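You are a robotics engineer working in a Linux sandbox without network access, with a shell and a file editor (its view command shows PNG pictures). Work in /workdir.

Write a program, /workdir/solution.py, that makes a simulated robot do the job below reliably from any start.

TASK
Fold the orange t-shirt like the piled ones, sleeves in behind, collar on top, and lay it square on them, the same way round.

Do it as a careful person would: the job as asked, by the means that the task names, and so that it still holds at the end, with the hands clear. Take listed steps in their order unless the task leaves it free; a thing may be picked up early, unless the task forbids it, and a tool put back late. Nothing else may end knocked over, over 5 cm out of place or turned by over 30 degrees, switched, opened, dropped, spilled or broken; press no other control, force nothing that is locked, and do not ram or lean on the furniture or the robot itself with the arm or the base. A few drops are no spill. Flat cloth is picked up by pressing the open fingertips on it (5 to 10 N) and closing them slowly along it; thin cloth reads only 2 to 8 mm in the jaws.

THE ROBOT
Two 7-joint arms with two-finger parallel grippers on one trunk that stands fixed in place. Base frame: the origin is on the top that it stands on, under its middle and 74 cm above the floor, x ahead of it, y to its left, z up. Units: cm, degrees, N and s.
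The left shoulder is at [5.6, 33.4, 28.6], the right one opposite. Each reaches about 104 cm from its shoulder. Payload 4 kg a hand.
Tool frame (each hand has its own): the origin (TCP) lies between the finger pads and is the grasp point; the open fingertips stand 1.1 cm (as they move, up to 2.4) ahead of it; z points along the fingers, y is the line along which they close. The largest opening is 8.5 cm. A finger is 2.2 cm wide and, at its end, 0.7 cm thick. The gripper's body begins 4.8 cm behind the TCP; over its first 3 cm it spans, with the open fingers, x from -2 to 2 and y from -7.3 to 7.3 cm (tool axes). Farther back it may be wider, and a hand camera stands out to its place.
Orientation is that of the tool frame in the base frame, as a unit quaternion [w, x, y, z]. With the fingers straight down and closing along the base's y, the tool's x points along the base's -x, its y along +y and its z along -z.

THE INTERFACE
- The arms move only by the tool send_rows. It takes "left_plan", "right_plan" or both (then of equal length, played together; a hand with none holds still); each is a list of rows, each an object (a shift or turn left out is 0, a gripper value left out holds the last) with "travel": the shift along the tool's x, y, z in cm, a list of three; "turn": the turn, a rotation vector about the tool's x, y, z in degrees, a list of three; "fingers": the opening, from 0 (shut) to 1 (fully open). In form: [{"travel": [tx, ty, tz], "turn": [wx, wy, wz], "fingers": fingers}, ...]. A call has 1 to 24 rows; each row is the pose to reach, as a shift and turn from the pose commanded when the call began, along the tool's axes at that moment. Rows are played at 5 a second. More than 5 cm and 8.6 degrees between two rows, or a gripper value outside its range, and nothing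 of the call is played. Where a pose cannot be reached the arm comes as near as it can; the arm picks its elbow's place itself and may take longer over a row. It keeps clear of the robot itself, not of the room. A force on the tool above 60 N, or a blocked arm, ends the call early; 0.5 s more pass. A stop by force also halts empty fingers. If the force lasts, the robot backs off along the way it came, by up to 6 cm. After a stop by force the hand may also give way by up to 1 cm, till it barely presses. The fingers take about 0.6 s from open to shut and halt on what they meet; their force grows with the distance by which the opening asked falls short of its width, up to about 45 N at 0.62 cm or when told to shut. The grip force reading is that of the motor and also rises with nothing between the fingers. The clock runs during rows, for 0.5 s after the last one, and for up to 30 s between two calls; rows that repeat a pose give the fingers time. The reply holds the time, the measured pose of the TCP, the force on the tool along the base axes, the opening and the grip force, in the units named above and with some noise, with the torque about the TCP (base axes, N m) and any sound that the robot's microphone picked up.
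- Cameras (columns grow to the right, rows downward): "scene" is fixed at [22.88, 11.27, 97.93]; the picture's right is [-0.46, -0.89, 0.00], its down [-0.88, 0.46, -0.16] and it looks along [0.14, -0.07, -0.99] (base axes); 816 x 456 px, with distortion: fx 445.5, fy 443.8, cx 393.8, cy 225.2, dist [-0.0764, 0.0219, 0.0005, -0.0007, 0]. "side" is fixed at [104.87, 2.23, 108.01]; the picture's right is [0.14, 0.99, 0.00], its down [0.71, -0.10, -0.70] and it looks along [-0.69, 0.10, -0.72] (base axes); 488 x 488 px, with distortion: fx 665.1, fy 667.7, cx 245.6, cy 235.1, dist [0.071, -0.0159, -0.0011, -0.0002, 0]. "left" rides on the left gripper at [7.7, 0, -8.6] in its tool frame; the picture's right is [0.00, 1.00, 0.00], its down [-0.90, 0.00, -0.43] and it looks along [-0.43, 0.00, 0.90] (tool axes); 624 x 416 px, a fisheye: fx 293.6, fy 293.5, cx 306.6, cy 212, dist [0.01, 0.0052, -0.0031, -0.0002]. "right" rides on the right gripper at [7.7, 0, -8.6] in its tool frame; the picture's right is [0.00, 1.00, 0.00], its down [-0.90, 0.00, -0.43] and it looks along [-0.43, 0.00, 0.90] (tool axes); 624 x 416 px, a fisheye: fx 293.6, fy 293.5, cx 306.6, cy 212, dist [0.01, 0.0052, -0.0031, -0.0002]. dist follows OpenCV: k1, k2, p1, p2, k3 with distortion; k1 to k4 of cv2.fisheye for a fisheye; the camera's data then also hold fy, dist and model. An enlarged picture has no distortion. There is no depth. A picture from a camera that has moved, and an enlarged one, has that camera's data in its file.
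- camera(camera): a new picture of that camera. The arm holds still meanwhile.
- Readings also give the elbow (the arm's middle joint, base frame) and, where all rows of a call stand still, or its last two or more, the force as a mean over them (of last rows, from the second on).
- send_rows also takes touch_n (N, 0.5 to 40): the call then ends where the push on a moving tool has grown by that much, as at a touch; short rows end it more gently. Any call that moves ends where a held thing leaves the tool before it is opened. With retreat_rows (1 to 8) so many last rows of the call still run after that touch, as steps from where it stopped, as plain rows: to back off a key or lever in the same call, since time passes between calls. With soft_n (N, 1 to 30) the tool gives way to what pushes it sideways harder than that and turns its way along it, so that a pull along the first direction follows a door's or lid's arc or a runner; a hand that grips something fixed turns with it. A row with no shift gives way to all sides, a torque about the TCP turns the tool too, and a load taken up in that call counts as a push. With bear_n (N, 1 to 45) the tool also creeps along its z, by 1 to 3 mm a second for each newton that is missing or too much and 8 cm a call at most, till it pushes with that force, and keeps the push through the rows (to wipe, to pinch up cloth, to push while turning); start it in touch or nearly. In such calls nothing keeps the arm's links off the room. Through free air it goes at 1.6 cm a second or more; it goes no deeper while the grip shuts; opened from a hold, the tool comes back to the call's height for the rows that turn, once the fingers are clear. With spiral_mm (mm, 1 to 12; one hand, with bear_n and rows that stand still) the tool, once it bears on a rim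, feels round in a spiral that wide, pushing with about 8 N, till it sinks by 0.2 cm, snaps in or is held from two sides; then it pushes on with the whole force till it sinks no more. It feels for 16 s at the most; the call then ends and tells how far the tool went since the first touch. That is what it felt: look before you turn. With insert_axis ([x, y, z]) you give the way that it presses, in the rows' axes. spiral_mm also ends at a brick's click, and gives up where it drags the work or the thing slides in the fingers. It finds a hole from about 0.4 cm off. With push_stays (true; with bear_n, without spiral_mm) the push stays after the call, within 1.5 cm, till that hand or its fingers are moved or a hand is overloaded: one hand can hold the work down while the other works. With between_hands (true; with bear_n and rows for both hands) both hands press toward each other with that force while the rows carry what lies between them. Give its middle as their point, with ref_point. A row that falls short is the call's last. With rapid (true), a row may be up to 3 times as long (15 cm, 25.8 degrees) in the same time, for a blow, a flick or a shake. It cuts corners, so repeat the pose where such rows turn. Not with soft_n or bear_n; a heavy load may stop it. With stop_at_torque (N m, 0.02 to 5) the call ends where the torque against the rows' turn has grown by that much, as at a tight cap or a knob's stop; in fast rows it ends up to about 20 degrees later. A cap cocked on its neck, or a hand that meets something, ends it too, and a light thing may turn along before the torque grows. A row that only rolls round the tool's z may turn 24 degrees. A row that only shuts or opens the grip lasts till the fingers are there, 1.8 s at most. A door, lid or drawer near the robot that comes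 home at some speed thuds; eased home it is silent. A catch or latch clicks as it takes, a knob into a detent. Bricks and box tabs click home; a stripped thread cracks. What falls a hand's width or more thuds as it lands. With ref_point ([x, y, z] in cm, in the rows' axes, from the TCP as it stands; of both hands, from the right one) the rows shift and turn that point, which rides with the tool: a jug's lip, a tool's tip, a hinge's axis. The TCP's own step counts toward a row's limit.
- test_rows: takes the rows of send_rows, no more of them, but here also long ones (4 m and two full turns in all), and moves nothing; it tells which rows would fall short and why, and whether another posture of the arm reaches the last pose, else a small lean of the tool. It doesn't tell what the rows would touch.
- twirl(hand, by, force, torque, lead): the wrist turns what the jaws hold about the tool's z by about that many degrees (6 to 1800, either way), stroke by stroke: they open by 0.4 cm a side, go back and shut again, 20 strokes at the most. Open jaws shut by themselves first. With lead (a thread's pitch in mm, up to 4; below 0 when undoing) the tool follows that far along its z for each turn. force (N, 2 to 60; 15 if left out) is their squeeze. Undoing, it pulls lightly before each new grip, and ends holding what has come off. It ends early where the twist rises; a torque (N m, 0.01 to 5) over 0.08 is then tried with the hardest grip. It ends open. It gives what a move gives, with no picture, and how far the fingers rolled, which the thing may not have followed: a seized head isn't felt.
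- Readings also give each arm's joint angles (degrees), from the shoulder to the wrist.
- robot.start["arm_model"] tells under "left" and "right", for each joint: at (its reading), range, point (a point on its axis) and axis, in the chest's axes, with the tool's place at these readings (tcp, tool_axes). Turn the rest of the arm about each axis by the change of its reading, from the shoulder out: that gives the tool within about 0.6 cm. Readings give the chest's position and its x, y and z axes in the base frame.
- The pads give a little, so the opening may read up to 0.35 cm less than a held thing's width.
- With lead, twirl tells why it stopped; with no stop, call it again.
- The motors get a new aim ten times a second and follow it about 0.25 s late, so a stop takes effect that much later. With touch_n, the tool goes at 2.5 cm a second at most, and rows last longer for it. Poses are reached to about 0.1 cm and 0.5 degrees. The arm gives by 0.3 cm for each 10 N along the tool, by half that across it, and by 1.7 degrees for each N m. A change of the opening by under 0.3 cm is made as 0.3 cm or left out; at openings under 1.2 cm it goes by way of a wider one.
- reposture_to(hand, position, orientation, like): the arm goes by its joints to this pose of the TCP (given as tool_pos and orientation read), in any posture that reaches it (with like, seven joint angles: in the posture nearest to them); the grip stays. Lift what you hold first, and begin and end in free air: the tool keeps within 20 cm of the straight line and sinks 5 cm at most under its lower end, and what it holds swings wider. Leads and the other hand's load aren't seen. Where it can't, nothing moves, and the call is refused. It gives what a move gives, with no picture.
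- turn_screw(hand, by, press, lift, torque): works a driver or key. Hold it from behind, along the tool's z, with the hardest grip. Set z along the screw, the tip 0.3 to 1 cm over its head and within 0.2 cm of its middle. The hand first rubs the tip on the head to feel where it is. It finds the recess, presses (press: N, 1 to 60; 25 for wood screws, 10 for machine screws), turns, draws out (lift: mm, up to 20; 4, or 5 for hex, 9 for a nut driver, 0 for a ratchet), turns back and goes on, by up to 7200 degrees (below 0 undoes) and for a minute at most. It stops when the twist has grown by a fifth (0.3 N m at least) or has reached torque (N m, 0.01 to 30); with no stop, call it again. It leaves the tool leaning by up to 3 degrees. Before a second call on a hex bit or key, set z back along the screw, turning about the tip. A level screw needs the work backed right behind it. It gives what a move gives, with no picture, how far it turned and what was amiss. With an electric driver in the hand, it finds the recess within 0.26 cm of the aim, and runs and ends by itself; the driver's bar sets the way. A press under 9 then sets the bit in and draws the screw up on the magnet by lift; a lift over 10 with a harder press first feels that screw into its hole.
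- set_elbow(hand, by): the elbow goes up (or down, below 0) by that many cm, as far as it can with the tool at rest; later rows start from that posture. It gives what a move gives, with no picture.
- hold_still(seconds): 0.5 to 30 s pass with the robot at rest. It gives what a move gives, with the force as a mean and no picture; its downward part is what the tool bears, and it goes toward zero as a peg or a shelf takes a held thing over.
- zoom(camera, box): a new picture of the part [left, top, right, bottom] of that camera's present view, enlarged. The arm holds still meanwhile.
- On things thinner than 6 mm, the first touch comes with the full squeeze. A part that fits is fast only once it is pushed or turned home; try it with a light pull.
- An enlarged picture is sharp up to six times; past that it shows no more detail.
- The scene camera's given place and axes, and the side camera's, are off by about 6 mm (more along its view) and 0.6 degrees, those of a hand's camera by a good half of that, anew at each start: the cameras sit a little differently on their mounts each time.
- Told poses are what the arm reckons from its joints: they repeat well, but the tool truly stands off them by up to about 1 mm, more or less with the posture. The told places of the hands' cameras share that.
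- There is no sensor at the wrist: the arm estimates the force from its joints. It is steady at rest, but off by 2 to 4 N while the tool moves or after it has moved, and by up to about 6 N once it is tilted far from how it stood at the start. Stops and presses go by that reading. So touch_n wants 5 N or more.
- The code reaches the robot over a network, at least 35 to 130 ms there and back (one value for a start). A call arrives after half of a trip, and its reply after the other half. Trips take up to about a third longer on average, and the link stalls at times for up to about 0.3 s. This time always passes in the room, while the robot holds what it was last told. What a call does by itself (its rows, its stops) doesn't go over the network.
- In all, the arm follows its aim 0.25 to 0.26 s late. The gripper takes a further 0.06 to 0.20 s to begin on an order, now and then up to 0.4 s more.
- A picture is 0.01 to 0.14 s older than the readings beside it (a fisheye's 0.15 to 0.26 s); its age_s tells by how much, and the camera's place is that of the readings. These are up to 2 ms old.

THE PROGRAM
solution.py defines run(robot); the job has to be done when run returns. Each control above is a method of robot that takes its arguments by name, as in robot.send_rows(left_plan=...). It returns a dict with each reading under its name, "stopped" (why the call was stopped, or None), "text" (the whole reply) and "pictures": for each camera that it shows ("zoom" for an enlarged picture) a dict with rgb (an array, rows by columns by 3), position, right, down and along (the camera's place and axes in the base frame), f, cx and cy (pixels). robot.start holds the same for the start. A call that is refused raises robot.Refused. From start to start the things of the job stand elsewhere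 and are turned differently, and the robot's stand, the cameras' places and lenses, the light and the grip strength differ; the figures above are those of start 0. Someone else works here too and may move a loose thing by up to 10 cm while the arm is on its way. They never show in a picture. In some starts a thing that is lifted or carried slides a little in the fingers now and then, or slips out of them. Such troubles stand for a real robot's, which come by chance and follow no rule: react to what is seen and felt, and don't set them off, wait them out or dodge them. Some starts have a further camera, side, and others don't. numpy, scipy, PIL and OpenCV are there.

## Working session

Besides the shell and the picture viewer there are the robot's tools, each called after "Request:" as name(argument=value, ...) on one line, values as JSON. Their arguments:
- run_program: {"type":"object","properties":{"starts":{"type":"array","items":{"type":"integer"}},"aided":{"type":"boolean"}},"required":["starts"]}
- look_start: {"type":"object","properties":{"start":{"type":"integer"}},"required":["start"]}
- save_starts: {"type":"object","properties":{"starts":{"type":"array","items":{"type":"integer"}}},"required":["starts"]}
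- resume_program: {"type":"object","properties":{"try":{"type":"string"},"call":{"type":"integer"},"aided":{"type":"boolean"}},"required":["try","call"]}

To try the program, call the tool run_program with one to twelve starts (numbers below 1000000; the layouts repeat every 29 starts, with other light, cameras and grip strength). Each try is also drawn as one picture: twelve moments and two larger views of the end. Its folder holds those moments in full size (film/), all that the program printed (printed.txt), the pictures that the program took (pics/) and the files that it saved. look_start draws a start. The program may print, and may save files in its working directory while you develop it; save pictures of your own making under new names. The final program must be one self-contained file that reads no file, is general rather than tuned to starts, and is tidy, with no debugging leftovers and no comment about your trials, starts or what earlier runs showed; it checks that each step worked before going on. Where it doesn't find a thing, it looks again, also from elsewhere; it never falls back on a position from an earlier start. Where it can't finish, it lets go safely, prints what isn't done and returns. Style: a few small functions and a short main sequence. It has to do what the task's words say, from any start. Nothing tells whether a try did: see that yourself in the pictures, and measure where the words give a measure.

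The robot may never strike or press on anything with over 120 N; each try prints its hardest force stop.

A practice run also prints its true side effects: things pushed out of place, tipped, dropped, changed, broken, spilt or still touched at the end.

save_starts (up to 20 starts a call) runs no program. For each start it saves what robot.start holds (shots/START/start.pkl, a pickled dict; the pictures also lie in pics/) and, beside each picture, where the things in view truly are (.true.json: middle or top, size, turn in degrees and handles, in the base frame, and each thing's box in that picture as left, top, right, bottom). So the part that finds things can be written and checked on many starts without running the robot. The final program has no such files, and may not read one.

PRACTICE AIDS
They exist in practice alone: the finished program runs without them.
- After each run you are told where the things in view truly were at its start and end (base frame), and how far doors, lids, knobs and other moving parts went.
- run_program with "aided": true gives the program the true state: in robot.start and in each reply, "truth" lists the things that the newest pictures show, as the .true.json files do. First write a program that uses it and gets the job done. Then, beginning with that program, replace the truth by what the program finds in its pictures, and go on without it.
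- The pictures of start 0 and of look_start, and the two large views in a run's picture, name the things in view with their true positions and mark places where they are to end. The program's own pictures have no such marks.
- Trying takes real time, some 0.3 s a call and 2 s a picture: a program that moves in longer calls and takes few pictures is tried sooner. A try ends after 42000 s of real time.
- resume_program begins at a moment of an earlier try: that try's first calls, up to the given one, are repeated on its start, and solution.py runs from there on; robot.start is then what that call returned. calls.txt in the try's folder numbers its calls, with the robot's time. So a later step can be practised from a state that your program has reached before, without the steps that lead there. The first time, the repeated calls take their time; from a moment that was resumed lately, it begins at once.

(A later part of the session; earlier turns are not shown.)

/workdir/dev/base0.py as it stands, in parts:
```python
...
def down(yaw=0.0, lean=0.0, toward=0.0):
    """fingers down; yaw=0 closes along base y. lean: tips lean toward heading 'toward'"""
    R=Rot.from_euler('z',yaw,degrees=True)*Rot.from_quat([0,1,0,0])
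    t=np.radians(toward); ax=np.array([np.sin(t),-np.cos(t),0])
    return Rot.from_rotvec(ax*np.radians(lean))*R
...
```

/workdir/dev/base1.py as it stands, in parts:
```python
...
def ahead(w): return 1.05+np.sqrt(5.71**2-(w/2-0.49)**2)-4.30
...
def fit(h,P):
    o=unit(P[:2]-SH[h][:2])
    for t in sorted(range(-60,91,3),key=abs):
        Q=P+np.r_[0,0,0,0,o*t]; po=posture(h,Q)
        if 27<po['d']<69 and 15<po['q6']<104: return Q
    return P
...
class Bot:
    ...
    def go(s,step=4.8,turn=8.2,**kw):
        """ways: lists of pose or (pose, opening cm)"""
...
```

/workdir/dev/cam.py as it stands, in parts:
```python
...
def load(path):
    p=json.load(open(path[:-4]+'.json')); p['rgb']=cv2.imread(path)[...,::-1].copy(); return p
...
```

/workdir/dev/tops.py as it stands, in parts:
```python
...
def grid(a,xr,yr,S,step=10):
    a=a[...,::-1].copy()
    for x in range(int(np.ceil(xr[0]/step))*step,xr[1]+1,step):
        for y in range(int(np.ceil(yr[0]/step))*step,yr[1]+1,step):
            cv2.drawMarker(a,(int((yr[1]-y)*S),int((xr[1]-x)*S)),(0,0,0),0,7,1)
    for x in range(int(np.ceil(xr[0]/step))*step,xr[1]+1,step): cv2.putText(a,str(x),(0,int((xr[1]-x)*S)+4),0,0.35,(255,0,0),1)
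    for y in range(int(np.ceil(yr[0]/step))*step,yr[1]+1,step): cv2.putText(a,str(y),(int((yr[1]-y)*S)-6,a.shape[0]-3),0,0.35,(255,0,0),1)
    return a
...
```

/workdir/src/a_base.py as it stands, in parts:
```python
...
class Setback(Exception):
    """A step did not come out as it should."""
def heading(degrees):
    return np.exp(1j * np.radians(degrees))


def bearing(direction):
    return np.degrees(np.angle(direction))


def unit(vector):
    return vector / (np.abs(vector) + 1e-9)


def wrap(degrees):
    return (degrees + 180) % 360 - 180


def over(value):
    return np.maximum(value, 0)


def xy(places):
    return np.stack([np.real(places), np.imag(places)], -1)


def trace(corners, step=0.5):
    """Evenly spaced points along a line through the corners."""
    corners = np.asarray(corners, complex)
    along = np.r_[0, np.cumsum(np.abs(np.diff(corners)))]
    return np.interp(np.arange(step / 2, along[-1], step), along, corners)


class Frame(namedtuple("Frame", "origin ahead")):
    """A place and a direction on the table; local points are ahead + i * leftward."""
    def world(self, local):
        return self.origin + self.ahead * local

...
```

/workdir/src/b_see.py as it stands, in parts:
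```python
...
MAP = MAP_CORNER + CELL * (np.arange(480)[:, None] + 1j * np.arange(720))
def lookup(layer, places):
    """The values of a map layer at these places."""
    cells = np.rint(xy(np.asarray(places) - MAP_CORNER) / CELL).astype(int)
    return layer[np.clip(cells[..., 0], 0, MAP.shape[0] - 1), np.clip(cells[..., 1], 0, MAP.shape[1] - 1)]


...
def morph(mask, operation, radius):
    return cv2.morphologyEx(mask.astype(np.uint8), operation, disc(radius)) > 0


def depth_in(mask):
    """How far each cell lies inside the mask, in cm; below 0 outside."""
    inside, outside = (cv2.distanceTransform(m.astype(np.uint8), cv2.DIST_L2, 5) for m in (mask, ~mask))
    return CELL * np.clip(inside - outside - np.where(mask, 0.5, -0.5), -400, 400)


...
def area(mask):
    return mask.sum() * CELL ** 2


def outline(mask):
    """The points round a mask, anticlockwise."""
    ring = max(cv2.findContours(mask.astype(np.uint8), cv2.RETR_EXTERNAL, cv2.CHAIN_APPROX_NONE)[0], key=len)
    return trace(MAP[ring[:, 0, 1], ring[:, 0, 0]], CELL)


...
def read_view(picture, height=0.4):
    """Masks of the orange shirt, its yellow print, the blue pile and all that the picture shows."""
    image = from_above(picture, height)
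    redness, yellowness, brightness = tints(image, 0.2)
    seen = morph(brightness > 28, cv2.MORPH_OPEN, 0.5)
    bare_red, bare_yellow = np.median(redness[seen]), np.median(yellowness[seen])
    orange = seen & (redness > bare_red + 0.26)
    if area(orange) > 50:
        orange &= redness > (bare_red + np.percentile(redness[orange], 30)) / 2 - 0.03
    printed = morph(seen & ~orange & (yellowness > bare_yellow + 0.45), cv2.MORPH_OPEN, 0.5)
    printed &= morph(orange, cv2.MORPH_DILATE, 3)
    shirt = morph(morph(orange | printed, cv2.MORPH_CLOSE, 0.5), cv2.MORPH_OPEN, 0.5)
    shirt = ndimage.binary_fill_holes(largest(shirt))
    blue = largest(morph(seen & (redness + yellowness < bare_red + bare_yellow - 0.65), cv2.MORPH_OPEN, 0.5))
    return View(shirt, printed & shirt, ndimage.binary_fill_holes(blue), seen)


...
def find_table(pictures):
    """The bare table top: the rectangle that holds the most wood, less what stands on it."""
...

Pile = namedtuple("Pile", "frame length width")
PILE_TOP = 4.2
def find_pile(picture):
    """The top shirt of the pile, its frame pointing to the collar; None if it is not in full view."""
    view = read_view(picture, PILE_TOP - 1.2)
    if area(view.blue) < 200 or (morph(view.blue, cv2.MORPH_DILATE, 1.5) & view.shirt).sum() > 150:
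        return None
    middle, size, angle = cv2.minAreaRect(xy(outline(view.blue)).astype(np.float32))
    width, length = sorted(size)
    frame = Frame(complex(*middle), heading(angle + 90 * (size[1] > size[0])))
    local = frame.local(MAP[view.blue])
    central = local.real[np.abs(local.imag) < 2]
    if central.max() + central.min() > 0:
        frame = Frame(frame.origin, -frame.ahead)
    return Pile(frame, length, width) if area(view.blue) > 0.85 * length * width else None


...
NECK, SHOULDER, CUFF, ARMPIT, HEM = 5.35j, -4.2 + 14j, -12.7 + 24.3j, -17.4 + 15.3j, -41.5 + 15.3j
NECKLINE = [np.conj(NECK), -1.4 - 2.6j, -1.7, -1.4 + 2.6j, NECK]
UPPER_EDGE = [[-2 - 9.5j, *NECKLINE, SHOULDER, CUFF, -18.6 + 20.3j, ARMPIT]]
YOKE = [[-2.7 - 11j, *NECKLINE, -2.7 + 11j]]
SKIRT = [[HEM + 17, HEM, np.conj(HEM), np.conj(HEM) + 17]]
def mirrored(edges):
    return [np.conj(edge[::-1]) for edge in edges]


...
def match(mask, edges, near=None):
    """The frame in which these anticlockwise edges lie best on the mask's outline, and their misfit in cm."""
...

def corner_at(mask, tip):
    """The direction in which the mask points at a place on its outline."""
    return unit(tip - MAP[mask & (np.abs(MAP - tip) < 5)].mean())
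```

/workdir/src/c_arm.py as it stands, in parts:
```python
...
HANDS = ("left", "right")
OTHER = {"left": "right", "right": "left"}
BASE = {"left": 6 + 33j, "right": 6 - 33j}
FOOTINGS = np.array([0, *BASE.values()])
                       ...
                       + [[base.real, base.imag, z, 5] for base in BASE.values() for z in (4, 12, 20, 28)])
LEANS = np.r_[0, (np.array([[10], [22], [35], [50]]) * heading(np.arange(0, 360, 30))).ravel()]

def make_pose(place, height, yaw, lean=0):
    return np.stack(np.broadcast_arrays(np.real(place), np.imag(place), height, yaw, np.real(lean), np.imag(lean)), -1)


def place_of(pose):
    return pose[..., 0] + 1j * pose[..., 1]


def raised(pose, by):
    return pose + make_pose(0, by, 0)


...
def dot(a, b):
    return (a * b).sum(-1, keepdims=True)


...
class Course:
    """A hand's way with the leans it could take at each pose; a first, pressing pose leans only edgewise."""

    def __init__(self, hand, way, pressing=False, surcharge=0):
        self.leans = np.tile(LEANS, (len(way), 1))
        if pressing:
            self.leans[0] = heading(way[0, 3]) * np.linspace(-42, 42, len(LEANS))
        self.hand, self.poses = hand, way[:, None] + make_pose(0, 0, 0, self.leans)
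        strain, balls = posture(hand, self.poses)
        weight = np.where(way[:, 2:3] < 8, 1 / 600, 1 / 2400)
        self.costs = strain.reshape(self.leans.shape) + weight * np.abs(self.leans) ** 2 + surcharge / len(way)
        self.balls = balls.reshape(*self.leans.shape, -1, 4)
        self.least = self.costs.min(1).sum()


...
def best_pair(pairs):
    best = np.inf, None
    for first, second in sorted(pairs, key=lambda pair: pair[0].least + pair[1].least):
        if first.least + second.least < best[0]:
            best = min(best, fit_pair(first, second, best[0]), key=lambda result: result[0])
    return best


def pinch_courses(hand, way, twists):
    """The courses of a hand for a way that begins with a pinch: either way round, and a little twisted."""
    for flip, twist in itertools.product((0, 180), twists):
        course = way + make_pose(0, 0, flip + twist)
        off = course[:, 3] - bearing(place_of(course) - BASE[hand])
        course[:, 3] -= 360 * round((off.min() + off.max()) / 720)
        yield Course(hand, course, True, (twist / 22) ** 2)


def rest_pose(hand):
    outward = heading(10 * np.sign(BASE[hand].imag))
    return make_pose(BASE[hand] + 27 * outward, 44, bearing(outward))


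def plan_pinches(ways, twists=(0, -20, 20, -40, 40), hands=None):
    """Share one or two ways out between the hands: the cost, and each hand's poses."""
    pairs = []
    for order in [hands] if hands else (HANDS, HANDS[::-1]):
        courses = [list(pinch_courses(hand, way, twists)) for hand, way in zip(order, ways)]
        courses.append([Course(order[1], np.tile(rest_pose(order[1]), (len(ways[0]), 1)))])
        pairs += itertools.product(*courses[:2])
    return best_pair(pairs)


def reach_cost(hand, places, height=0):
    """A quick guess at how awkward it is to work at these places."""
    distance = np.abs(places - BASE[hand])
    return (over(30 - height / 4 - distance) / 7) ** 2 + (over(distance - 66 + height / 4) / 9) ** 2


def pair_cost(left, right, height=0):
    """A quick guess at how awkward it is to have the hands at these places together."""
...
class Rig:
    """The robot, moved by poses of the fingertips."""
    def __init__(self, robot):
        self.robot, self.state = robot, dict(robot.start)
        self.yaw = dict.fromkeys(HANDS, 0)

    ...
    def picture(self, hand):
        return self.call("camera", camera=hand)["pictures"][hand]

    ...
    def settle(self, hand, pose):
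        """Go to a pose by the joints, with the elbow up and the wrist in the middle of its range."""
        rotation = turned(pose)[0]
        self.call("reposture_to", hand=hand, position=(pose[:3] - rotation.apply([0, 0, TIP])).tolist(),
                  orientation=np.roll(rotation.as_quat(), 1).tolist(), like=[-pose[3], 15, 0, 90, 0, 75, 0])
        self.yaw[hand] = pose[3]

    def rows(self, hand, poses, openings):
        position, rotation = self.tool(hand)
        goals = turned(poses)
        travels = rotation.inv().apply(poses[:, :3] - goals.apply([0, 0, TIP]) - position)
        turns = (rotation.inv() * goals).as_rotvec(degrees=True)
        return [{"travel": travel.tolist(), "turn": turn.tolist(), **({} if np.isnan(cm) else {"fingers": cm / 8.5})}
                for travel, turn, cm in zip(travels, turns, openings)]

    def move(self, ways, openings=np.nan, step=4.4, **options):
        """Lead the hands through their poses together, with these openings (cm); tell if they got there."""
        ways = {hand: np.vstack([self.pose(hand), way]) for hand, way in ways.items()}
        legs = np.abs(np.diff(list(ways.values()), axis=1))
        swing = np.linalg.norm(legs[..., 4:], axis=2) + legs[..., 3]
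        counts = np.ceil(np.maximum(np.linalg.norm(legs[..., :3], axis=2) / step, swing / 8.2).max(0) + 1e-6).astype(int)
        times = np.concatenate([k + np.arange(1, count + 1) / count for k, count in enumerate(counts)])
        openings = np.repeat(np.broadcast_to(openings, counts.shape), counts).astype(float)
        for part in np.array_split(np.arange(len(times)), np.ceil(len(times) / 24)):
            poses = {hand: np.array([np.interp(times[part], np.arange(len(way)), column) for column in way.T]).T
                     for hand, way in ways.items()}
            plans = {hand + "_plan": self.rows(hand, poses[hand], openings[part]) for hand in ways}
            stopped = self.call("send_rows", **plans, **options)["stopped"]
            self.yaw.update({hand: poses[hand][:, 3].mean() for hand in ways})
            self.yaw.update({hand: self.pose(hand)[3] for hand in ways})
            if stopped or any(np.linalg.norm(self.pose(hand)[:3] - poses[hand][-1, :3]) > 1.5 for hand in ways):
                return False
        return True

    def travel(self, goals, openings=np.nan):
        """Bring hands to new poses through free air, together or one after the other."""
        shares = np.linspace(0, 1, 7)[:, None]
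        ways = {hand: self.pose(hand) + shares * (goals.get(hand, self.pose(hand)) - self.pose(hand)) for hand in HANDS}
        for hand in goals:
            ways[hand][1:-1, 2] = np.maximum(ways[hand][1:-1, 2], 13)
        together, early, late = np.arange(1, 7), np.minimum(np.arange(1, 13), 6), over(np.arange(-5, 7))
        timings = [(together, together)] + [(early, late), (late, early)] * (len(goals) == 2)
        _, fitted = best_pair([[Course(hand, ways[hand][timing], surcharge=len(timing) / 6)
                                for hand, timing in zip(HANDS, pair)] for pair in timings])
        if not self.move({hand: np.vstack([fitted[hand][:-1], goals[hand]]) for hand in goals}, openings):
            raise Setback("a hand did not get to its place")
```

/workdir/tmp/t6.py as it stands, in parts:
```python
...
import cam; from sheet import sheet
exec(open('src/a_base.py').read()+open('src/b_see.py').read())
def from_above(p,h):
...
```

View /workdir/tmp/a.png

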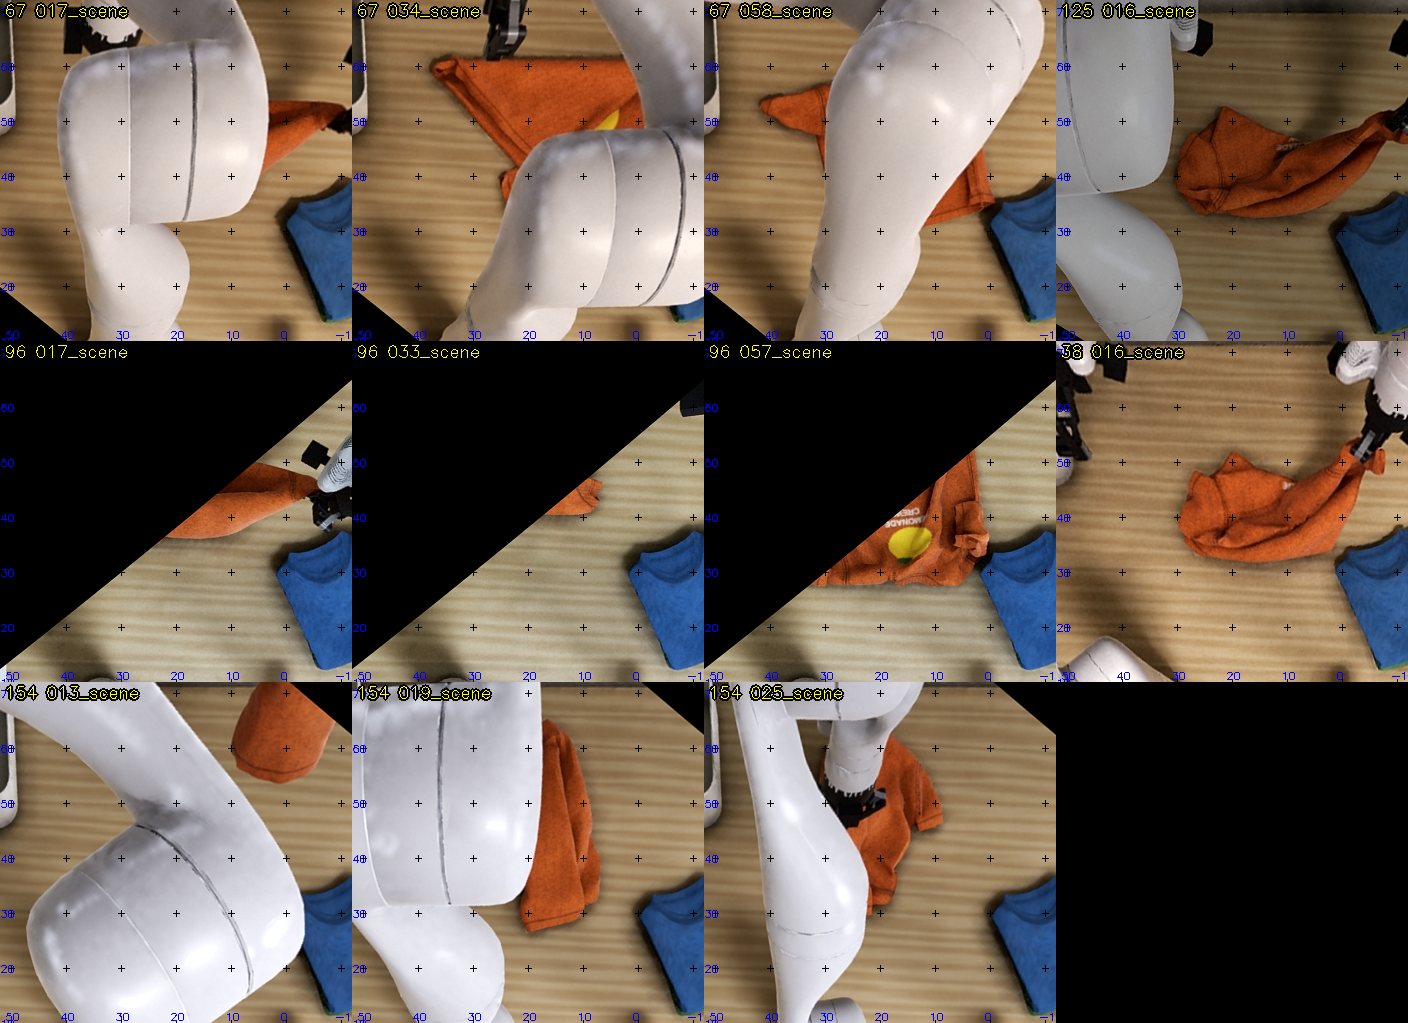

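```bash
cd /workdir; python3 - <<'EOF'
import re
s=open('src/b_see.py').read()
s=s.replace("""    bare_red, bare_yellow = np.median(redness[seen]), np.median(yellowness[seen])
""","""    bare = seen & (np.abs(redness - 0.2) < 0.3)
    bare_red, bare_yellow = (np.median(tint[bare]) if bare.any() else 0.2 for tint in (redness, yellowness))
""")
s=s.replace('''def corner_at(mask, tip):
    """The direction in which the mask points at a place on its outline."""
    return unit(tip - MAP[mask & (np.abs(MAP - tip) < 5)].mean())
''','''def corner_at(mask, tip):
    """A frame at a place on the mask's outline that points out of the mask."""
    return Frame(tip, unit(tip - MAP[mask & (np.abs(MAP - tip) < 5)].mean()))


def box_round(mask, ahead):
    """The tightest box round a mask that points roughly that way."""
    directions = ahead * heading(np.arange(-20, 20.1, 0.5))
    local = xy(outline(mask) / directions[:, None])
    low, high = np.percentile(local, [2, 98], axis=1)
    k = np.argmin((high - low).prod(1))
    return Box(Frame(complex(*(high + low)[k] / 2) * directions[k], directions[k]), *(high - low)[k])
''')
s=s.replace('Pile = namedtuple("Pile", "frame length width")','Box = namedtuple("Box", "frame length width")').replace('return Pile(','return Box(')
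open('src/b_see.py','w').write(s)

s=open('src/c_arm.py').read()
s=s.replace('''    """A hand's way with the leans it could take at each pose; a first, pressing pose leans only edgewise."""

    def __init__(self, hand, way, pressing=False, surcharge=0):
        self.leans = np.tile(LEANS, (len(way), 1))
        if pressing:
            self.leans[0] = heading(way[0, 3]) * np.linspace(-42, 42, len(LEANS))
''','''    """A hand's way with the leans it could take at each pose; at low ends both fingertips stay level."""

    def __init__(self, hand, way, surcharge=0):
        self.leans = np.tile(LEANS, (len(way), 1))
        for end in (0, -1):
            if way[end, 2] < LOW:
                self.leans[end] = heading(way[end, 3]) * np.linspace(-42, 42, len(LEANS))
''').replace("weight = np.where(way[:, 2:3] < 8,","weight = np.where(way[:, 2:3] < LOW,")
s=s.replace("yield Course(hand, course, True, (twist / 22) ** 2)","yield Course(hand, course, (twist / 22) ** 2)")
s=s.replace("LEANS = np.r_","LOW, HOVER = 9, 13\nLEANS = np.r_")
s=s.replace('''def plan_pinches(ways, twists=(0, -20, 20, -40, 40), hands=None):
    """Share one or two ways out between the hands: the cost, and each hand's poses."""
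    pairs = []
    for order in [hands] if hands else (HANDS, HANDS[::-1]):
        courses = [list(pinch_courses(hand, way, twists)) for hand, way in zip(order, ways)]
        courses.append([Course(order[1], np.tile(rest_pose(order[1]), (len(ways[0]), 1)))])
        pairs += itertools.product(*courses[:2])
    return best_pair(pairs)
''','''def plan_ways(ways, twists=(0, -25, 25)):
    """Fit yaws and leans to the hands' ways: the cost, and each hand's poses. A hand with no way rests."""
    stops = len(next(iter(ways.values())))
    ways = {hand: ways.get(hand, np.tile(rest_pose(hand), (stops, 1))) for hand in HANDS}
    courses = [pinch_courses(hand, way, twists) if way[0, 2] < LOW else [Course(hand, way)] for hand, way in ways.items()]
    return best_pair(itertools.product(*courses))
''')
s=s.replace('''    return (over(30 - height / 4 - distance) / 7) ** 2 + (over(distance - 66 + height / 4) / 9) ** 2
''','''    near, far = over(30 - height / 4 - distance), over(distance - 64 + height / 4)
    return (near / 7) ** 2 + (far / 9) ** 2 + (over(19 - np.abs(places)) / 3) ** 2 + (over(12 - np.real(places)) / 4) ** 2
''')
s=s.replace("self.yaw = dict.fromkeys(HANDS, 0)","self.yaw, self.holding = dict.fromkeys(HANDS, 0), set()")
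s=s.replace("np.maximum(ways[hand][1:-1, 2], 13)","np.maximum(ways[hand][1:-1, 2], HOVER)")
s=s.replace('''        """Lead the hands through their poses together, with these openings (cm); tell if they got there."""''','''        """Lead the hands through their poses together, free ones with these openings (cm); tell if they got there."""''')
s=s.replace('''return [{"travel": travel.tolist(), "turn": turn.tolist(), **({} if np.isnan(cm) else {"fingers": cm / 8.5})}
''','''return [{"travel": travel.tolist(), "turn": turn.tolist(),
                 **({} if np.isnan(cm) or hand in self.holding else {"fingers": cm / 8.5})}
''')
s=s.replace("surcharge=len(timing) / 6)","len(timing) / 6)")
open('src/c_arm.py','w').write(s)
EOF
cat > src/d_job.py <<'EOF'


# ---------------------------------------------------------------- places

SURVEY = (43 + 26j, 43 - 26j)
STRIP = 9.2  # half the width of the folded shirt
FLAT = trace([*UPPER_EDGE[0][3:], HEM, np.conj(HEM), *mirrored(UPPER_EDGE)[0][:-3]], 6)


class Scene:
    """The table and the pile as last seen."""

    def __init__(self, pictures):
        top, self.foreign = find_table(pictures)
        self.edge, self.pile = depth_in(top), None
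        self.clear = self.clearance()

    def clearance(self):
        taken = self.foreign | (np.abs(MAP[..., None] - FOOTINGS) < 6).any(2)
        return -depth_in(taken | self.on_pile(MAP))

    def on_pile(self, places, margin=0.5):
        if not self.pile:
            return np.zeros(np.shape(places), bool)
        return (np.abs(xy(self.pile.frame.local(places))) < np.array(self.pile[1:]) / 2 + margin).all(-1)

    def note_pile(self, picture):
        pile = find_pile(picture)
        if pile:
            self.pile = pile
            self.clear = self.clearance()
        return pile

    def sites(self):
        """All the frames worth trying on the table, in a column."""
        spots = MAP[::10, ::10][(self.edge[::10, ::10] > 0) & (self.clear[::10, ::10] > 0)]
        spots = spots[(spots.real > 8) & (np.abs(spots) < 70)]
        return Frame(*(grid.reshape(-1, 1) for grid in np.meshgrid(spots, heading(np.arange(0, 360, 10)))))

    def crowding(self, places):
        """How badly cloth at each row of places would hang over the edge or lie against something."""
        costs = (over(1 - lookup(self.edge, places)) / 3) ** 2 + (over(2.5 - lookup(self.clear, places)) / 2) ** 2
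        return costs.sum(-1)

    def straying(self, places, height):
        """How badly a hand at these places would leave the free part of the table."""
        off = over(4 - lookup(self.edge, places))
        if np.ndim(height) or height >= LOW:
            return (np.minimum(off, over(np.abs(places) - 55)) / 2) ** 2
        return ((off + over(5 - lookup(self.clear, places)) + over(np.abs(places) - 58) / 2) / 2) ** 2

    def effort(self, left, right, height=0):
        """How awkward it is to have the hands at each row of places."""
        return (pair_cost(left, right, height) + self.straying(left, height) + self.straying(right, height)).sum(-1)


def choose_site(sites, costs, planner, tries=3):
    """The best of a few promising sites once the ways there are planned: the cost, the site and the ways."""
    results = []
    for _ in range(tries):
        k = np.argmin(costs)
        if results and costs[k] + 1.5 > min(result[0] for result in results):
            break
        site = Frame(sites.origin[k, 0], sites.ahead[k, 0])
        cost, ways = planner(site)
        results.append((cost + costs[k], site, ways))
        alike = (np.abs(sites.origin - site.origin) < 9) & (np.abs(sites.ahead - site.ahead) < 0.4)
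        costs = np.where(alike[:, 0], np.inf, costs)
    return cheapest(results)


def cheapest(results):
    return min(results, key=lambda result: result[0])


def laying_stops(length, drag, floor=0, end=1.0):
    """Distances along a site and heights by which hanging cloth of that length is laid down on it."""
    along = np.array([-length - drag - 2, -length - drag + 1, -(length + drag) / 2, -2, 0])
    return along, floor + np.array([length + 3, length - 1.5, 0.5 * length, end + 2.5, end])


def route(hold, toward, site, stops, turn):
    """Places, angles and heights from a hold, up over the cloth that lies toward that side, to the stops at a site."""
    along, heights = stops
    peeled, shares = hold.origin + toward * heights[0] / 4, np.array([0, 1 / 3, 2 / 3])
    places = np.r_[hold.origin, peeled + shares * (site.world(along[0]) - peeled), site.world(along)]
    angles = bearing(hold.ahead) + turn * np.r_[0, shares, np.ones(len(along))]
    return places, angles, np.r_[0, 0.7 * heights[0], heights[0] + 3, heights[0] + 3, heights]


def pair_ways(hold, toward, site, stops, left):
    """Ways for two hands that carry cloth by the places left and -left of a hold, without crossing."""
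    start, end = (wrap(bearing(frame.ahead * left / 1j)) for frame in (hold, site))
    places, angles, heights = route(hold, toward, site, stops, end - start)
    return {hand: make_pose(places + sign * left * heading(angles), heights, angles + 90)
            for hand, sign in zip(HANDS, (1, -1))}


def carrying_cost(scene, sites, stops, left):
    along, heights = (values[[0, 2, -1]] for values in stops)
    return (scene.effort(sites.world(along[:2] + left), sites.world(along[:2] - left), heights[:2])
            + scene.effort(sites.world(along[2:] + left), sites.world(along[2:] - left)))


def folding_cost(scene, sites):
    """How awkward it would be to fold a shirt that lies face down at these sites, and to pile it."""
    cost, piling = scene.crowding(sites.world(FLAT)), []
    for side in (1j, -1j):
        cuffs, hems = sites.world(-14 + side * np.array([21, -3])), sites.world(-39 + side * np.array([12.5, 6]))
        cost += np.minimum(scene.effort(cuffs, hems), scene.effort(hems, cuffs))
        lefts, rights = (sites.world(np.array([-3, -22]) + 7 * across) for across in (side, -side))
        on_pile = pair_cost(*(scene.pile.frame.world(np.array([-8, 8]) + 7 * across) for across in (-side, side)))
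        piling.append(scene.effort(lefts, rights) + on_pile.sum())
    return cost + np.minimum(*piling)


# ---------------------------------------------------------------- looking

def look_pose(hand, place, height=46):
    outward = unit(place - BASE[hand])
    distance = np.clip(abs(place - BASE[hand]) - 5, 14, 55)
    return make_pose(BASE[hand] + distance * outward, height, bearing(outward), 12 * outward)


def look_at(rig, place, height=46):
    """A picture of a place from the nearer free hand."""
    hand, *others = sorted(set(HANDS) - rig.holding, key=lambda hand: abs(place - BASE[hand]))
    rig.travel({hand: look_pose(hand, place, height), **{other: rest_pose(other) for other in others}}, 8.5)
    return rig.picture(hand)


def survey(rig):
    """Raise both hands and take stock of the table: the scene, and roughly where the shirt lies."""
    for hand, place in zip(HANDS, SURVEY):
        rig.settle(hand, look_pose(hand, place, 48))
    pictures = [rig.picture(hand) for hand in HANDS]
    shirt, blue = (max(masks, key=area) for masks in zip(*((view.shirt, view.blue) for view in map(read_view, pictures))))
    scene = Scene(pictures)
    look_for_pile(rig, scene, MAP[blue].mean() if blue.any() else 30)
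    return scene, MAP[shirt].mean() if shirt.any() else 30


def look_for_pile(rig, scene, guess):
    for place in (guess, guess + 8j, guess - 8j, *SURVEY):
        if scene.note_pile(look_at(rig, place)):
            return scene.pile
    raise Setback("the pile is not in full view")


def look_for_shirt(rig, guess, height=0.4):
    """A view of the whole shirt, looked for at a guess first."""
    for place in (guess, *SURVEY, 25, 20 + 55j, 20 - 55j):
        for looks_left in (2, 1, 0):
            view = read_view(look_at(rig, place), height)
            if area(view.shirt) < 100:
                break
            if not looks_left or area(morph(view.shirt, cv2.MORPH_DILATE, 1) & ~view.seen) < 4:
                return view
            place = MAP[view.shirt].mean()
    raise Setback("the shirt is nowhere to be seen")


def check_unmoved(rig, hand, shirt, place):
    view = read_view(rig.picture(hand))
    near = view.seen & (np.abs(MAP - place) < 7)
    if area(near & (view.shirt != shirt)) > 0.25 * area(near):
        raise Setback("the shirt has been moved")


# ---------------------------------------------------------------- handling

GAPE = 3.5  # the opening of the fingers as they are set on the cloth


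def pinch(rig, scene, ways, shirt, outward=0, thickness=0.4):
    """Take hold where the low ways begin. The finger on the inner side stays put, so the cloth does too."""
    grips = {hand: way[0] for hand, way in ways.items() if way[0, 2] < LOW}
    shifts, landings = {}, {}
    for hand, grip in grips.items():
        axis, floor = heading(grip[3] + 90), PILE_TOP * scene.on_pile(place_of(grip), 1)
        shifts[hand] = make_pose(axis * (outward / axis).real * GAPE / 2, 0, 0)
        landings[hand] = raised(grip + shifts[hand], floor + 1.1 * np.sin(np.radians(np.hypot(*grip[4:]))))
    rig.travel({hand: raised(landings[hand], HOVER) if hand in grips else way[0] for hand, way in ways.items()}, GAPE)
    for hand, grip in grips.items():
        check_unmoved(rig, hand, shirt, place_of(grip))
    rig.move({hand: [raised(pose, thickness + 0.9)] for hand, pose in landings.items()})
    press_and_close(rig, landings, shifts)
    rig.holding.update(grips)


def press_and_close(rig, landings, shifts):
    for hand, pose in landings.items():
        rig.move({hand: [raised(pose, -1)]}, touch_n=6)
    openings = np.r_[np.linspace(GAPE, 1.3, 4)[1:], 0]
    shares = np.array([1 / 4, 1 / 2, 0.85, 0.85])[:, None]
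    rig.move({hand: rig.pose(hand) - shares * shifts[hand] for hand in landings}, openings)


def carry(rig, ways, first=1, last=None, step=4.4):
    """Lead the hands through that part of their ways with the cloth held."""
    arrived = rig.move({hand: way[first:last] for hand, way in ways.items()}, step=step)
    if not all(map(rig.holds, rig.holding)):
        raise Setback("the shirt is not in the fingers")
    if not arrived:
        raise Setback("a hand was held up")


def let_go(rig, onward=0):
    """Open the hands, stroke the pinched edge flat along that way, and lift them."""
    poses = {hand: rig.pose(hand) for hand in rig.holding}
    rig.holding.clear()
    ways = {hand: pose + make_pose(np.array([0, 0.5, 1, 1.3]) * onward, [0, 0.2, 0.5, HOVER], 0)
            for hand, pose in poses.items()}
    rig.move(ways, [2.5, 2.5, 2.5, GAPE])


def put_down(rig, scene):
    """Lower whatever is still held on a free part of the table, and let go."""
    if rig.holding:
        middle = np.mean([place_of(rig.pose(hand)) for hand in rig.holding])
        room = np.minimum(np.minimum(scene.edge, scene.clear), 18) - np.abs(MAP - middle) / 4 - over(20 - MAP.real)
        shift = MAP.flat[room.argmax()] - middle
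        if any(map(rig.holds, rig.holding)):
            rig.move({hand: [make_pose(place_of(pose) + shift, height, pose[3]) for height in (max(pose[2], 20), LOW)]
                      for hand, pose in ((hand, rig.pose(hand)) for hand in rig.holding)})
        let_go(rig)


# ---------------------------------------------------------------- spreading

CORNER_INSET, CORNER_DRAG = 2.0, 8


def outermost(scene, shirt, score):
    """The frame at the point of the outline with the best score, among those that fingers can be set on."""
    ring = outline(shirt)
    hindrance = 4 * over(1 - lookup(scene.edge, ring)) + 2 * over(1.5 - lookup(scene.clear, ring))
    return corner_at(shirt, ring[np.argmax(score(ring) - hindrance)])


def draw_out(rig, scene, shirt, avoid):
    """Lift the shirt by a corner and trail it along the table. The hand keeps hold; give the site."""
    middle = MAP[shirt].mean()
    corner = outermost(scene, shirt, lambda ring: np.abs(ring - middle) - sum(over(12 - np.abs(ring - a)) for a in avoid))
    hold, sites = Frame(corner.world(-CORNER_INSET), corner.ahead), scene.sites()
    stops = np.array([-CORNER_DRAG - 33, -CORNER_DRAG - 30, -16, 0]), np.array([47, 41, 25, HOVER])
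    crowding, results = scene.crowding(sites.world(np.add.outer([-9j, 9j], [-8, -18, -28, -37]).ravel())), []
    for hand in HANDS:
        def planner(site):
            turn = wrap(bearing(site.ahead / hold.ahead) - 15)
            routes = [route(hold, -hold.ahead, site, stops, turn + more) for more in (0, -360 * np.sign(turn))]
            return cheapest([plan_ways({hand: make_pose(places, heights, angles)}, (0, -15, 15))
                             for places, angles, heights in routes])

        ends = {hand: sites.origin, OTHER[hand]: sites.world(-35)}
        costs = crowding + scene.effort(ends["left"], ends["right"]) + reach_cost(hand, hold.origin)
        start = sites.world(stops[0][0])
        costs += (reach_cost(hand, start, 47) + scene.straying(start, 47))[:, 0]
        results.append(choose_site(sites, costs + 6 * ((hand == "left") == (scene.pile.frame.ahead.real < 0)), planner))
    _, site, ways = cheapest(results)
    pinch(rig, scene, ways, shirt)
    carry(rig, ways)
    return site


def stretch(rig, ways, stop):
    """Draw the hands apart at that stop till the cloth is taut, and widen the rest of their ways to suit."""
    outward = {hand: make_pose(unit(place_of(ways[hand][stop] - ways[OTHER[hand]][stop])), 0, 0) for hand in HANDS}
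    rig.move({hand: [rig.pose(hand) + 6 * outward[hand]] for hand in HANDS}, touch_n=5)
    return {hand: way + (dot(rig.pose(hand) - way[stop], outward[hand]) - 0.5) * outward[hand] for hand, way in ways.items()}


def open_out(rig, scene, trail):
    """Take the far corner of the trailed shirt too, hang it taut between the hands and lay it down."""
    holder, = rig.holding
    shirt = read_view(look_at(rig, trail.world(-30), 34)).shirt
    if area(shirt) < 100:
        raise Setback("the trailed shirt is not to be seen")
    held = rig.pose(holder)
    corner = outermost(scene, shirt, lambda ring: np.abs(ring - place_of(held)))
    far, sign = corner.world(-CORNER_INSET), 1 if holder == "left" else -1
    span, sites, stops, results = place_of(held) - far, scene.sites(), laying_stops(32, 3), []
    for facing in (1j, -1j):
        hold, left = Frame(far + span / 2, unit(span) * facing), sign * abs(span) / 2 / facing

        def planner(site):
            ways = pair_ways(hold, 0, site, stops, left)
            ways[holder][:, 3] += held[3] - ways[holder][0, 3]
            ways[holder][0, 2] = held[2]
            ways[OTHER[holder]][0, 3] += np.clip(wrap(bearing(-corner.ahead / span)), -45, 45)
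            return plan_ways(ways, (0, -15, 15))

        outer, shoulders = sign * unit(left), [sites.world(place * sign * unit(left).imag * 1j + along)
                                               for along, place in ((-8, 22), (-23, 8))]
        costs = carrying_cost(scene, sites, stops, 22 * unit(left)) + scene.effort(*shoulders[::sign])
        costs += scene.crowding(sites.world(np.array([0, -13, -26, -16, -22, -8]) + outer * np.array([0, -13, -6, 22, 10, 26])))
        results.append(choose_site(sites, costs + np.abs(sites.ahead - hold.ahead)[:, 0] ** 2 / 2, planner))
    _, site, ways = cheapest(results)
    pinch(rig, scene, ways, shirt)
    carry(rig, ways, 1, 5)
    ways = stretch(rig, ways, 4)
    carry(rig, ways, 5)
    let_go(rig, 3 * site.ahead)
    return site.world(-13), [place_of(way[-1]) for way in ways.values()]


SHOULDER_GRIP = 12.5


def edge_grips(shirt, frame, across, inset=GAPE):
    """A hold for two hands, that far across a frame and just inside the cloth's edge ahead; and its left place."""
    local = frame.local(MAP[shirt])
    lanes = [local.real[np.abs(local.imag - side) < 1.1] for side in (across, -across)]
    if not all(len(lane) for lane in lanes):
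        raise Setback("the shirt is not where it was to be taken")
    left, right = (frame.world(np.percentile(lane, 99) - inset + 1j * side) for lane, side in zip(lanes, (across, -across)))
    return Frame((left + right) / 2, unit(left - right) / 1j), 1j * abs(left - right) / 2


def spread(rig, scene, view, frame, by_shoulders):
    """Lift the shirt by the end that the frame points to, and lay it face down where it can be folded."""
    hold, across = edge_grips(view.shirt, frame, SHOULDER_GRIP)
    outward, length, neck = hold.ahead, 35 if by_shoulders else 38, 7
    if area(view.printed) > 4:
        hold = Frame(hold.origin, -outward)
    sites, stops, results = scene.sites(), laying_stops(length, 3), []
    flats = Frame(sites.world(neck), sites.ahead) if by_shoulders else Frame(sites.world(-length), -sites.ahead)
    folding = folding_cost(scene, flats)
    for left in (across, -across):
        costs = folding + carrying_cost(scene, sites, stops, left) + pair_cost(hold.world(left), hold.world(-left))
        results.append(choose_site(sites, costs, lambda site: plan_ways(pair_ways(hold, -outward, site, stops, left))))
    _, site, ways = cheapest(results)
    pinch(rig, scene, ways, view.shirt, outward)
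    carry(rig, ways)
    let_go(rig, 4 * site.ahead)
    return site.world(-14)


def lay_flat(rig, scene, place):
    """Get the shirt to lie flat on its face at a good site; give its frame, at the neck."""
    avoid, spreads = [], 0
    for _ in range(9):
        view = look_for_shirt(rig, place)
        whole, misfit = match(view.shirt, SKIRT + YOKE)
        (upper, upper_misfit), (skirt, skirt_misfit) = (
            min((match(view.shirt, edges) for edges in kinds), key=lambda fit: fit[1])
            for kinds in ((UPPER_EDGE, mirrored(UPPER_EDGE)), (SKIRT,)))
        if misfit < 0.9:
            extra = folding_cost(scene, Frame(*np.reshape(whole, (2, 1, 1))))[0] - folding_cost(scene, scene.sites()).min()
            if area(view.printed) < 4 and extra < 10 + 10 * spreads:
                return whole
            place, spreads = spread(rig, scene, view, whole, True), spreads + 1
        elif upper_misfit < 0.65:
            place, spreads = spread(rig, scene, view, upper, True), spreads + 1
        elif skirt_misfit < 0.75:
            by_shoulders = skirt.local(MAP[view.shirt]).real.max() > -5
            place = spread(rig, scene, view, skirt if by_shoulders else Frame(skirt.origin, -skirt.ahead), by_shoulders)
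        else:
            place, avoid = open_out(rig, scene, draw_out(rig, scene, view.shirt, avoid))
    raise Setback("the shirt would not lie flat")


# ---------------------------------------------------------------- folding

def fold_over(rig, scene, shirt, hinge, grips, thickness=0.4, end=1.4):
    """Turn the cloth at the grips over a line through the hinge, toward the way that the hinge points."""
    angles = np.radians([0, 45, 90, 135, 180])
    ways = []
    for grip in hinge.local(np.array(grips)):
        radius = max(-grip.real, 1.5)
        heights = (0.8 * radius + 0.5) * np.sin(angles) + end * angles / np.pi
        ways.append(make_pose(hinge.world(grip + radius * (1 - np.cos(angles))), heights, bearing(hinge.ahead) + 90))
    _, ways = cheapest([plan_ways(dict(zip(order, ways))) for order in (HANDS, HANDS[::-1])])
    pinch(rig, scene, ways, shirt, -hinge.ahead, thickness)
    carry(rig, ways, step=3)
    let_go(rig, 4.5 * hinge.ahead)


def fold_side(rig, scene, frame, side):
    """Fold one side in, sleeve and all, till nothing of it stands out; give the shirt's frame."""
    edges = [NECKLINE, [HEM.real + 6j, HEM.real - 6j]]
    for folds in range(3):
        shirt = look_for_shirt(rig, frame.world(-20)).shirt
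        frame, misfit = match(shirt, edges, frame) if folds else (frame, 0)
        local = frame.local(MAP[shirt & (scene.edge > 1)])
        grips = []
        for part in (local[local.real > -26], local[np.abs(local.real + 39) < 1.2]):
            tip = part[side * part.imag > (side * part.imag).max() - 1.5].mean() if len(part) else 0
            if side * tip.imag + 0.6 > STRIP + (1.5, 2)[folds > 0]:
                grips.append(frame.world(tip - 1j * side * (GAPE - 0.9)))
        if not grips:
            return frame
        fold_over(rig, scene, shirt, Frame(frame.world(1j * side * STRIP), -1j * side * frame.ahead), grips)
    return frame


def transfer(rig, scene, shirt, hold, across, outward, site, stops, thickness):
    plans = [plan_ways(pair_ways(hold, -outward, site, stops, left)) for left in (across, -across)]
    _, ways = cheapest(plans)
    pinch(rig, scene, ways, shirt, outward, thickness)
    carry(rig, ways, 1, 5)
    carry(rig, ways, 5, step=2.5)


FINISH, SIDE_GRIP = 1, 6.8


def pile_up(rig, scene, frame):
    """Halve the strip, collar on top, and lay it on the pile."""
    shirt = look_for_shirt(rig, frame.world(-20), 0.8).shirt
    strip = box_round(shirt, frame.ahead)
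    top = strip.length / 2
    if FINISH == 1:
        hold, across = edge_grips(shirt, strip.frame, SIDE_GRIP)
        pile = look_for_pile(rig, scene, scene.pile.frame.origin).frame
        inset = top - strip.frame.local(hold.origin).real
        length, last = strip.length - inset, 11.2 - inset
        hem = length - (last + 11.2) - 1.5 - 11.2
        stops = (-np.array([hem + 2.5, hem + 0.5, -11.5, -8, 2, last]),
                 PILE_TOP + np.array([length + 3, length - 1.5, last + 12, last + 11, 13, 2.4]))
        transfer(rig, scene, shirt, hold, across, hold.ahead, Frame(pile.origin, -pile.ahead), stops, 0.8)
        let_go(rig, 4 * pile.ahead)
        return
    sign, line = (1, top - 22.2) if FINISH == 3 else (-1, top - 21.2)
    end = Frame(strip.frame.origin, sign * frame.ahead)
    hold, across = edge_grips(shirt, Frame(strip.frame.origin, sign * strip.frame.ahead), SIDE_GRIP)
    fold_over(rig, scene, shirt, Frame(strip.frame.world(line), -sign * strip.frame.ahead),
              [hold.world(across), hold.world(-across)], 0.8, 2.2)
    shirt = look_for_shirt(rig, end.world(-10), 1.2).shirt
    packet = box_round(shirt, frame.ahead)
    hold, across = edge_grips(shirt, packet.frame, SIDE_GRIP, GAPE + 0.5 * (FINISH == 5))
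    pile = look_for_pile(rig, scene, scene.pile.frame.origin).frame
    last = packet.frame.local(hold.origin).real
    along, heights = laying_stops(last + packet.length / 2, 1, PILE_TOP, 1.5)
    stops = (sign * (along + last), heights)
    transfer(rig, scene, shirt, hold, across, hold.ahead, Frame(pile.origin, -pile.ahead), stops, 1.6)
    let_go(rig, -4 * sign * pile.ahead)


def misplacement(rig, scene):
    """How far the edges of the shirt lie from those of the pile, in cm."""
    pile = scene.pile
    local = xy(pile.frame.local(outline(look_for_shirt(rig, pile.frame.origin, PILE_TOP + 1).shirt)))
    return np.abs(np.r_[local.max(0), -local.min(0)] - np.tile(pile[1:], 2) / 2).max()


def run(robot):
    rig = Rig(robot)
    scene, place = survey(rig)
    for _ in range(4):
        try:
            frame = lay_flat(rig, scene, place)
            for side in (1, -1):
                frame = fold_side(rig, scene, frame, side)
            pile_up(rig, scene, frame)
            print("off by %.1f" % misplacement(rig, scene))
            return
        except Setback as setback:
            print(setback)
            put_down(rig, scene)
EOF
cat > dev/build.py <<'EOF'
import sys
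src=''.join(open('/workdir/src/'+f).read() for f in ('a_base.py','b_see.py','c_arm.py','d_job.py'))
def build(*extra): return src+''.join('\n\n'+open('/workdir/dev/'+e).read() for e in extra)
if __name__=='__main__': open('/workdir/solution.py','w').write(build(*sys.argv[1:]))
EOF
sed -n 1,34p dev/base1.py; python3 - <<'EOF'
import json
for i in (0,2,9):
    t=json.load(open(f'/workdir/shots/{i}/pics/000_scene.true.json'))['things']; print(i,[ (x['name'],x['centre'],x.get('yaw')) for x in t])
EOF
```

```text
import numpy as np, cv2, json, time
from scipy.spatial.transform import Rotation as Rot
HANDS=('left','right'); SIDE={'left':1,'right':-1}
SH={'left':np.array([6,33,28.58]),'right':np.array([6,-33,28.58])}
R0=Rot.from_quat([1,0,0,0])
def unit(v): v=np.asarray(v,float); return v/(np.linalg.norm(v)+1e-9)
def az(v): return float(np.degrees(np.arctan2(v[1],v[0])))
def dirv(a): return np.array([np.cos(np.radians(a)),np.sin(np.radians(a))])
def wrap(a,p=360): return (a+p/2)%p-p/2
def pose(xy,z,yaw,lean=(0,0)): return np.array([xy[0],xy[1],z,yaw,lean[0],lean[1]],float)
def rot(P): return Rot.from_rotvec([P[5],-P[4],0],degrees=True)*Rot.from_euler('z',P[3],degrees=True)*R0
def topose(p,R,near):
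    z=R.apply([0,0,1]); lean=unit(z[:2])*np.degrees(np.arccos(np.clip(-z[2],-1,1)))
    yaw=az((Rot.from_rotvec([lean[1],-lean[0],0],degrees=True).inv()*R).apply([1,0,0]))
    return np.r_[p,near+wrap(yaw-near),lean]
def ahead(w): return 1.05+np.sqrt(5.71**2-(w/2-0.49)**2)-4.30
def posture(h,P):
    R=rot(P).as_matrix(); z=R[:,2]; W=P[:3]-30.95*z; v=W-SH[h]; d=np.linalg.norm(v); u=v/d
    a=(42.08**2-31.44**2+d*d)/(2*d); r=np.sqrt(max(42.08**2-a*a,0)); up=unit(np.array([0,0,1])-u*u[2])
    E=SH[h]+a*u+r*up; f=unit(W-E); k=-unit(np.cross(f,z))
    return dict(d=round(d,1),q6=round(np.degrees(np.arccos(f@z))),q7=round(np.degrees(np.arctan2(np.cross(k,R[:,1])@z,k@R[:,1]))),E=E.round(),W=W.round())
def fit(h,P):
    o=unit(P[:2]-SH[h][:2])
    for t in sorted(range(-60,91,3),key=abs):
        Q=P+np.r_[0,0,0,0,o*t]; po=posture(h,Q)
        if 27<po['d']<69 and 15<po['q6']<104: return Q
    return P
LOG=open('log.txt','w')
def log(*a): print(*a,file=LOG,flush=True)
class Bot:
    def __init__(s,robot):
        s.r=robot; s.last=dict(robot.start); s.yaw={h:-SIDE[h]*30.0 for h in HANDS}; s.n=0; s.t0=time.time()
    def keep(s,r): s.last.update(r); s.n+=1; return r
    def rot(s,h): q=s.last[h+'_orientation']; return Rot.from_quat([q[1],q[2],q[3],q[0]])
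0 [('orange t-shirt', [31.3, 1.7, 2.6], None), ('folded blue t-shirt', [44.4, 28.3, 3.1], 28.0), ('folded green t-shirt', [45.3, 28.5, 1.0], 26.0)]
2 [('orange t-shirt', [31.6, -11.7, 2.6], None), ('folded blue t-shirt', [25.3, 12.2, 3.1], 104.0), ('folded green t-shirt', [25.1, 12.4, 1.0], 101.0)]
9 [('orange t-shirt', [20.5, 15.7, 2.6], None), ('folded blue t-shirt', [25.1, -9.6, 3.1], -68.0), ('white laundry tub', [57.0, 67.0, 5.0], -87.0), ('folded green t-shirt', [25.3, -10.4, 1.0], -70.0)]
```

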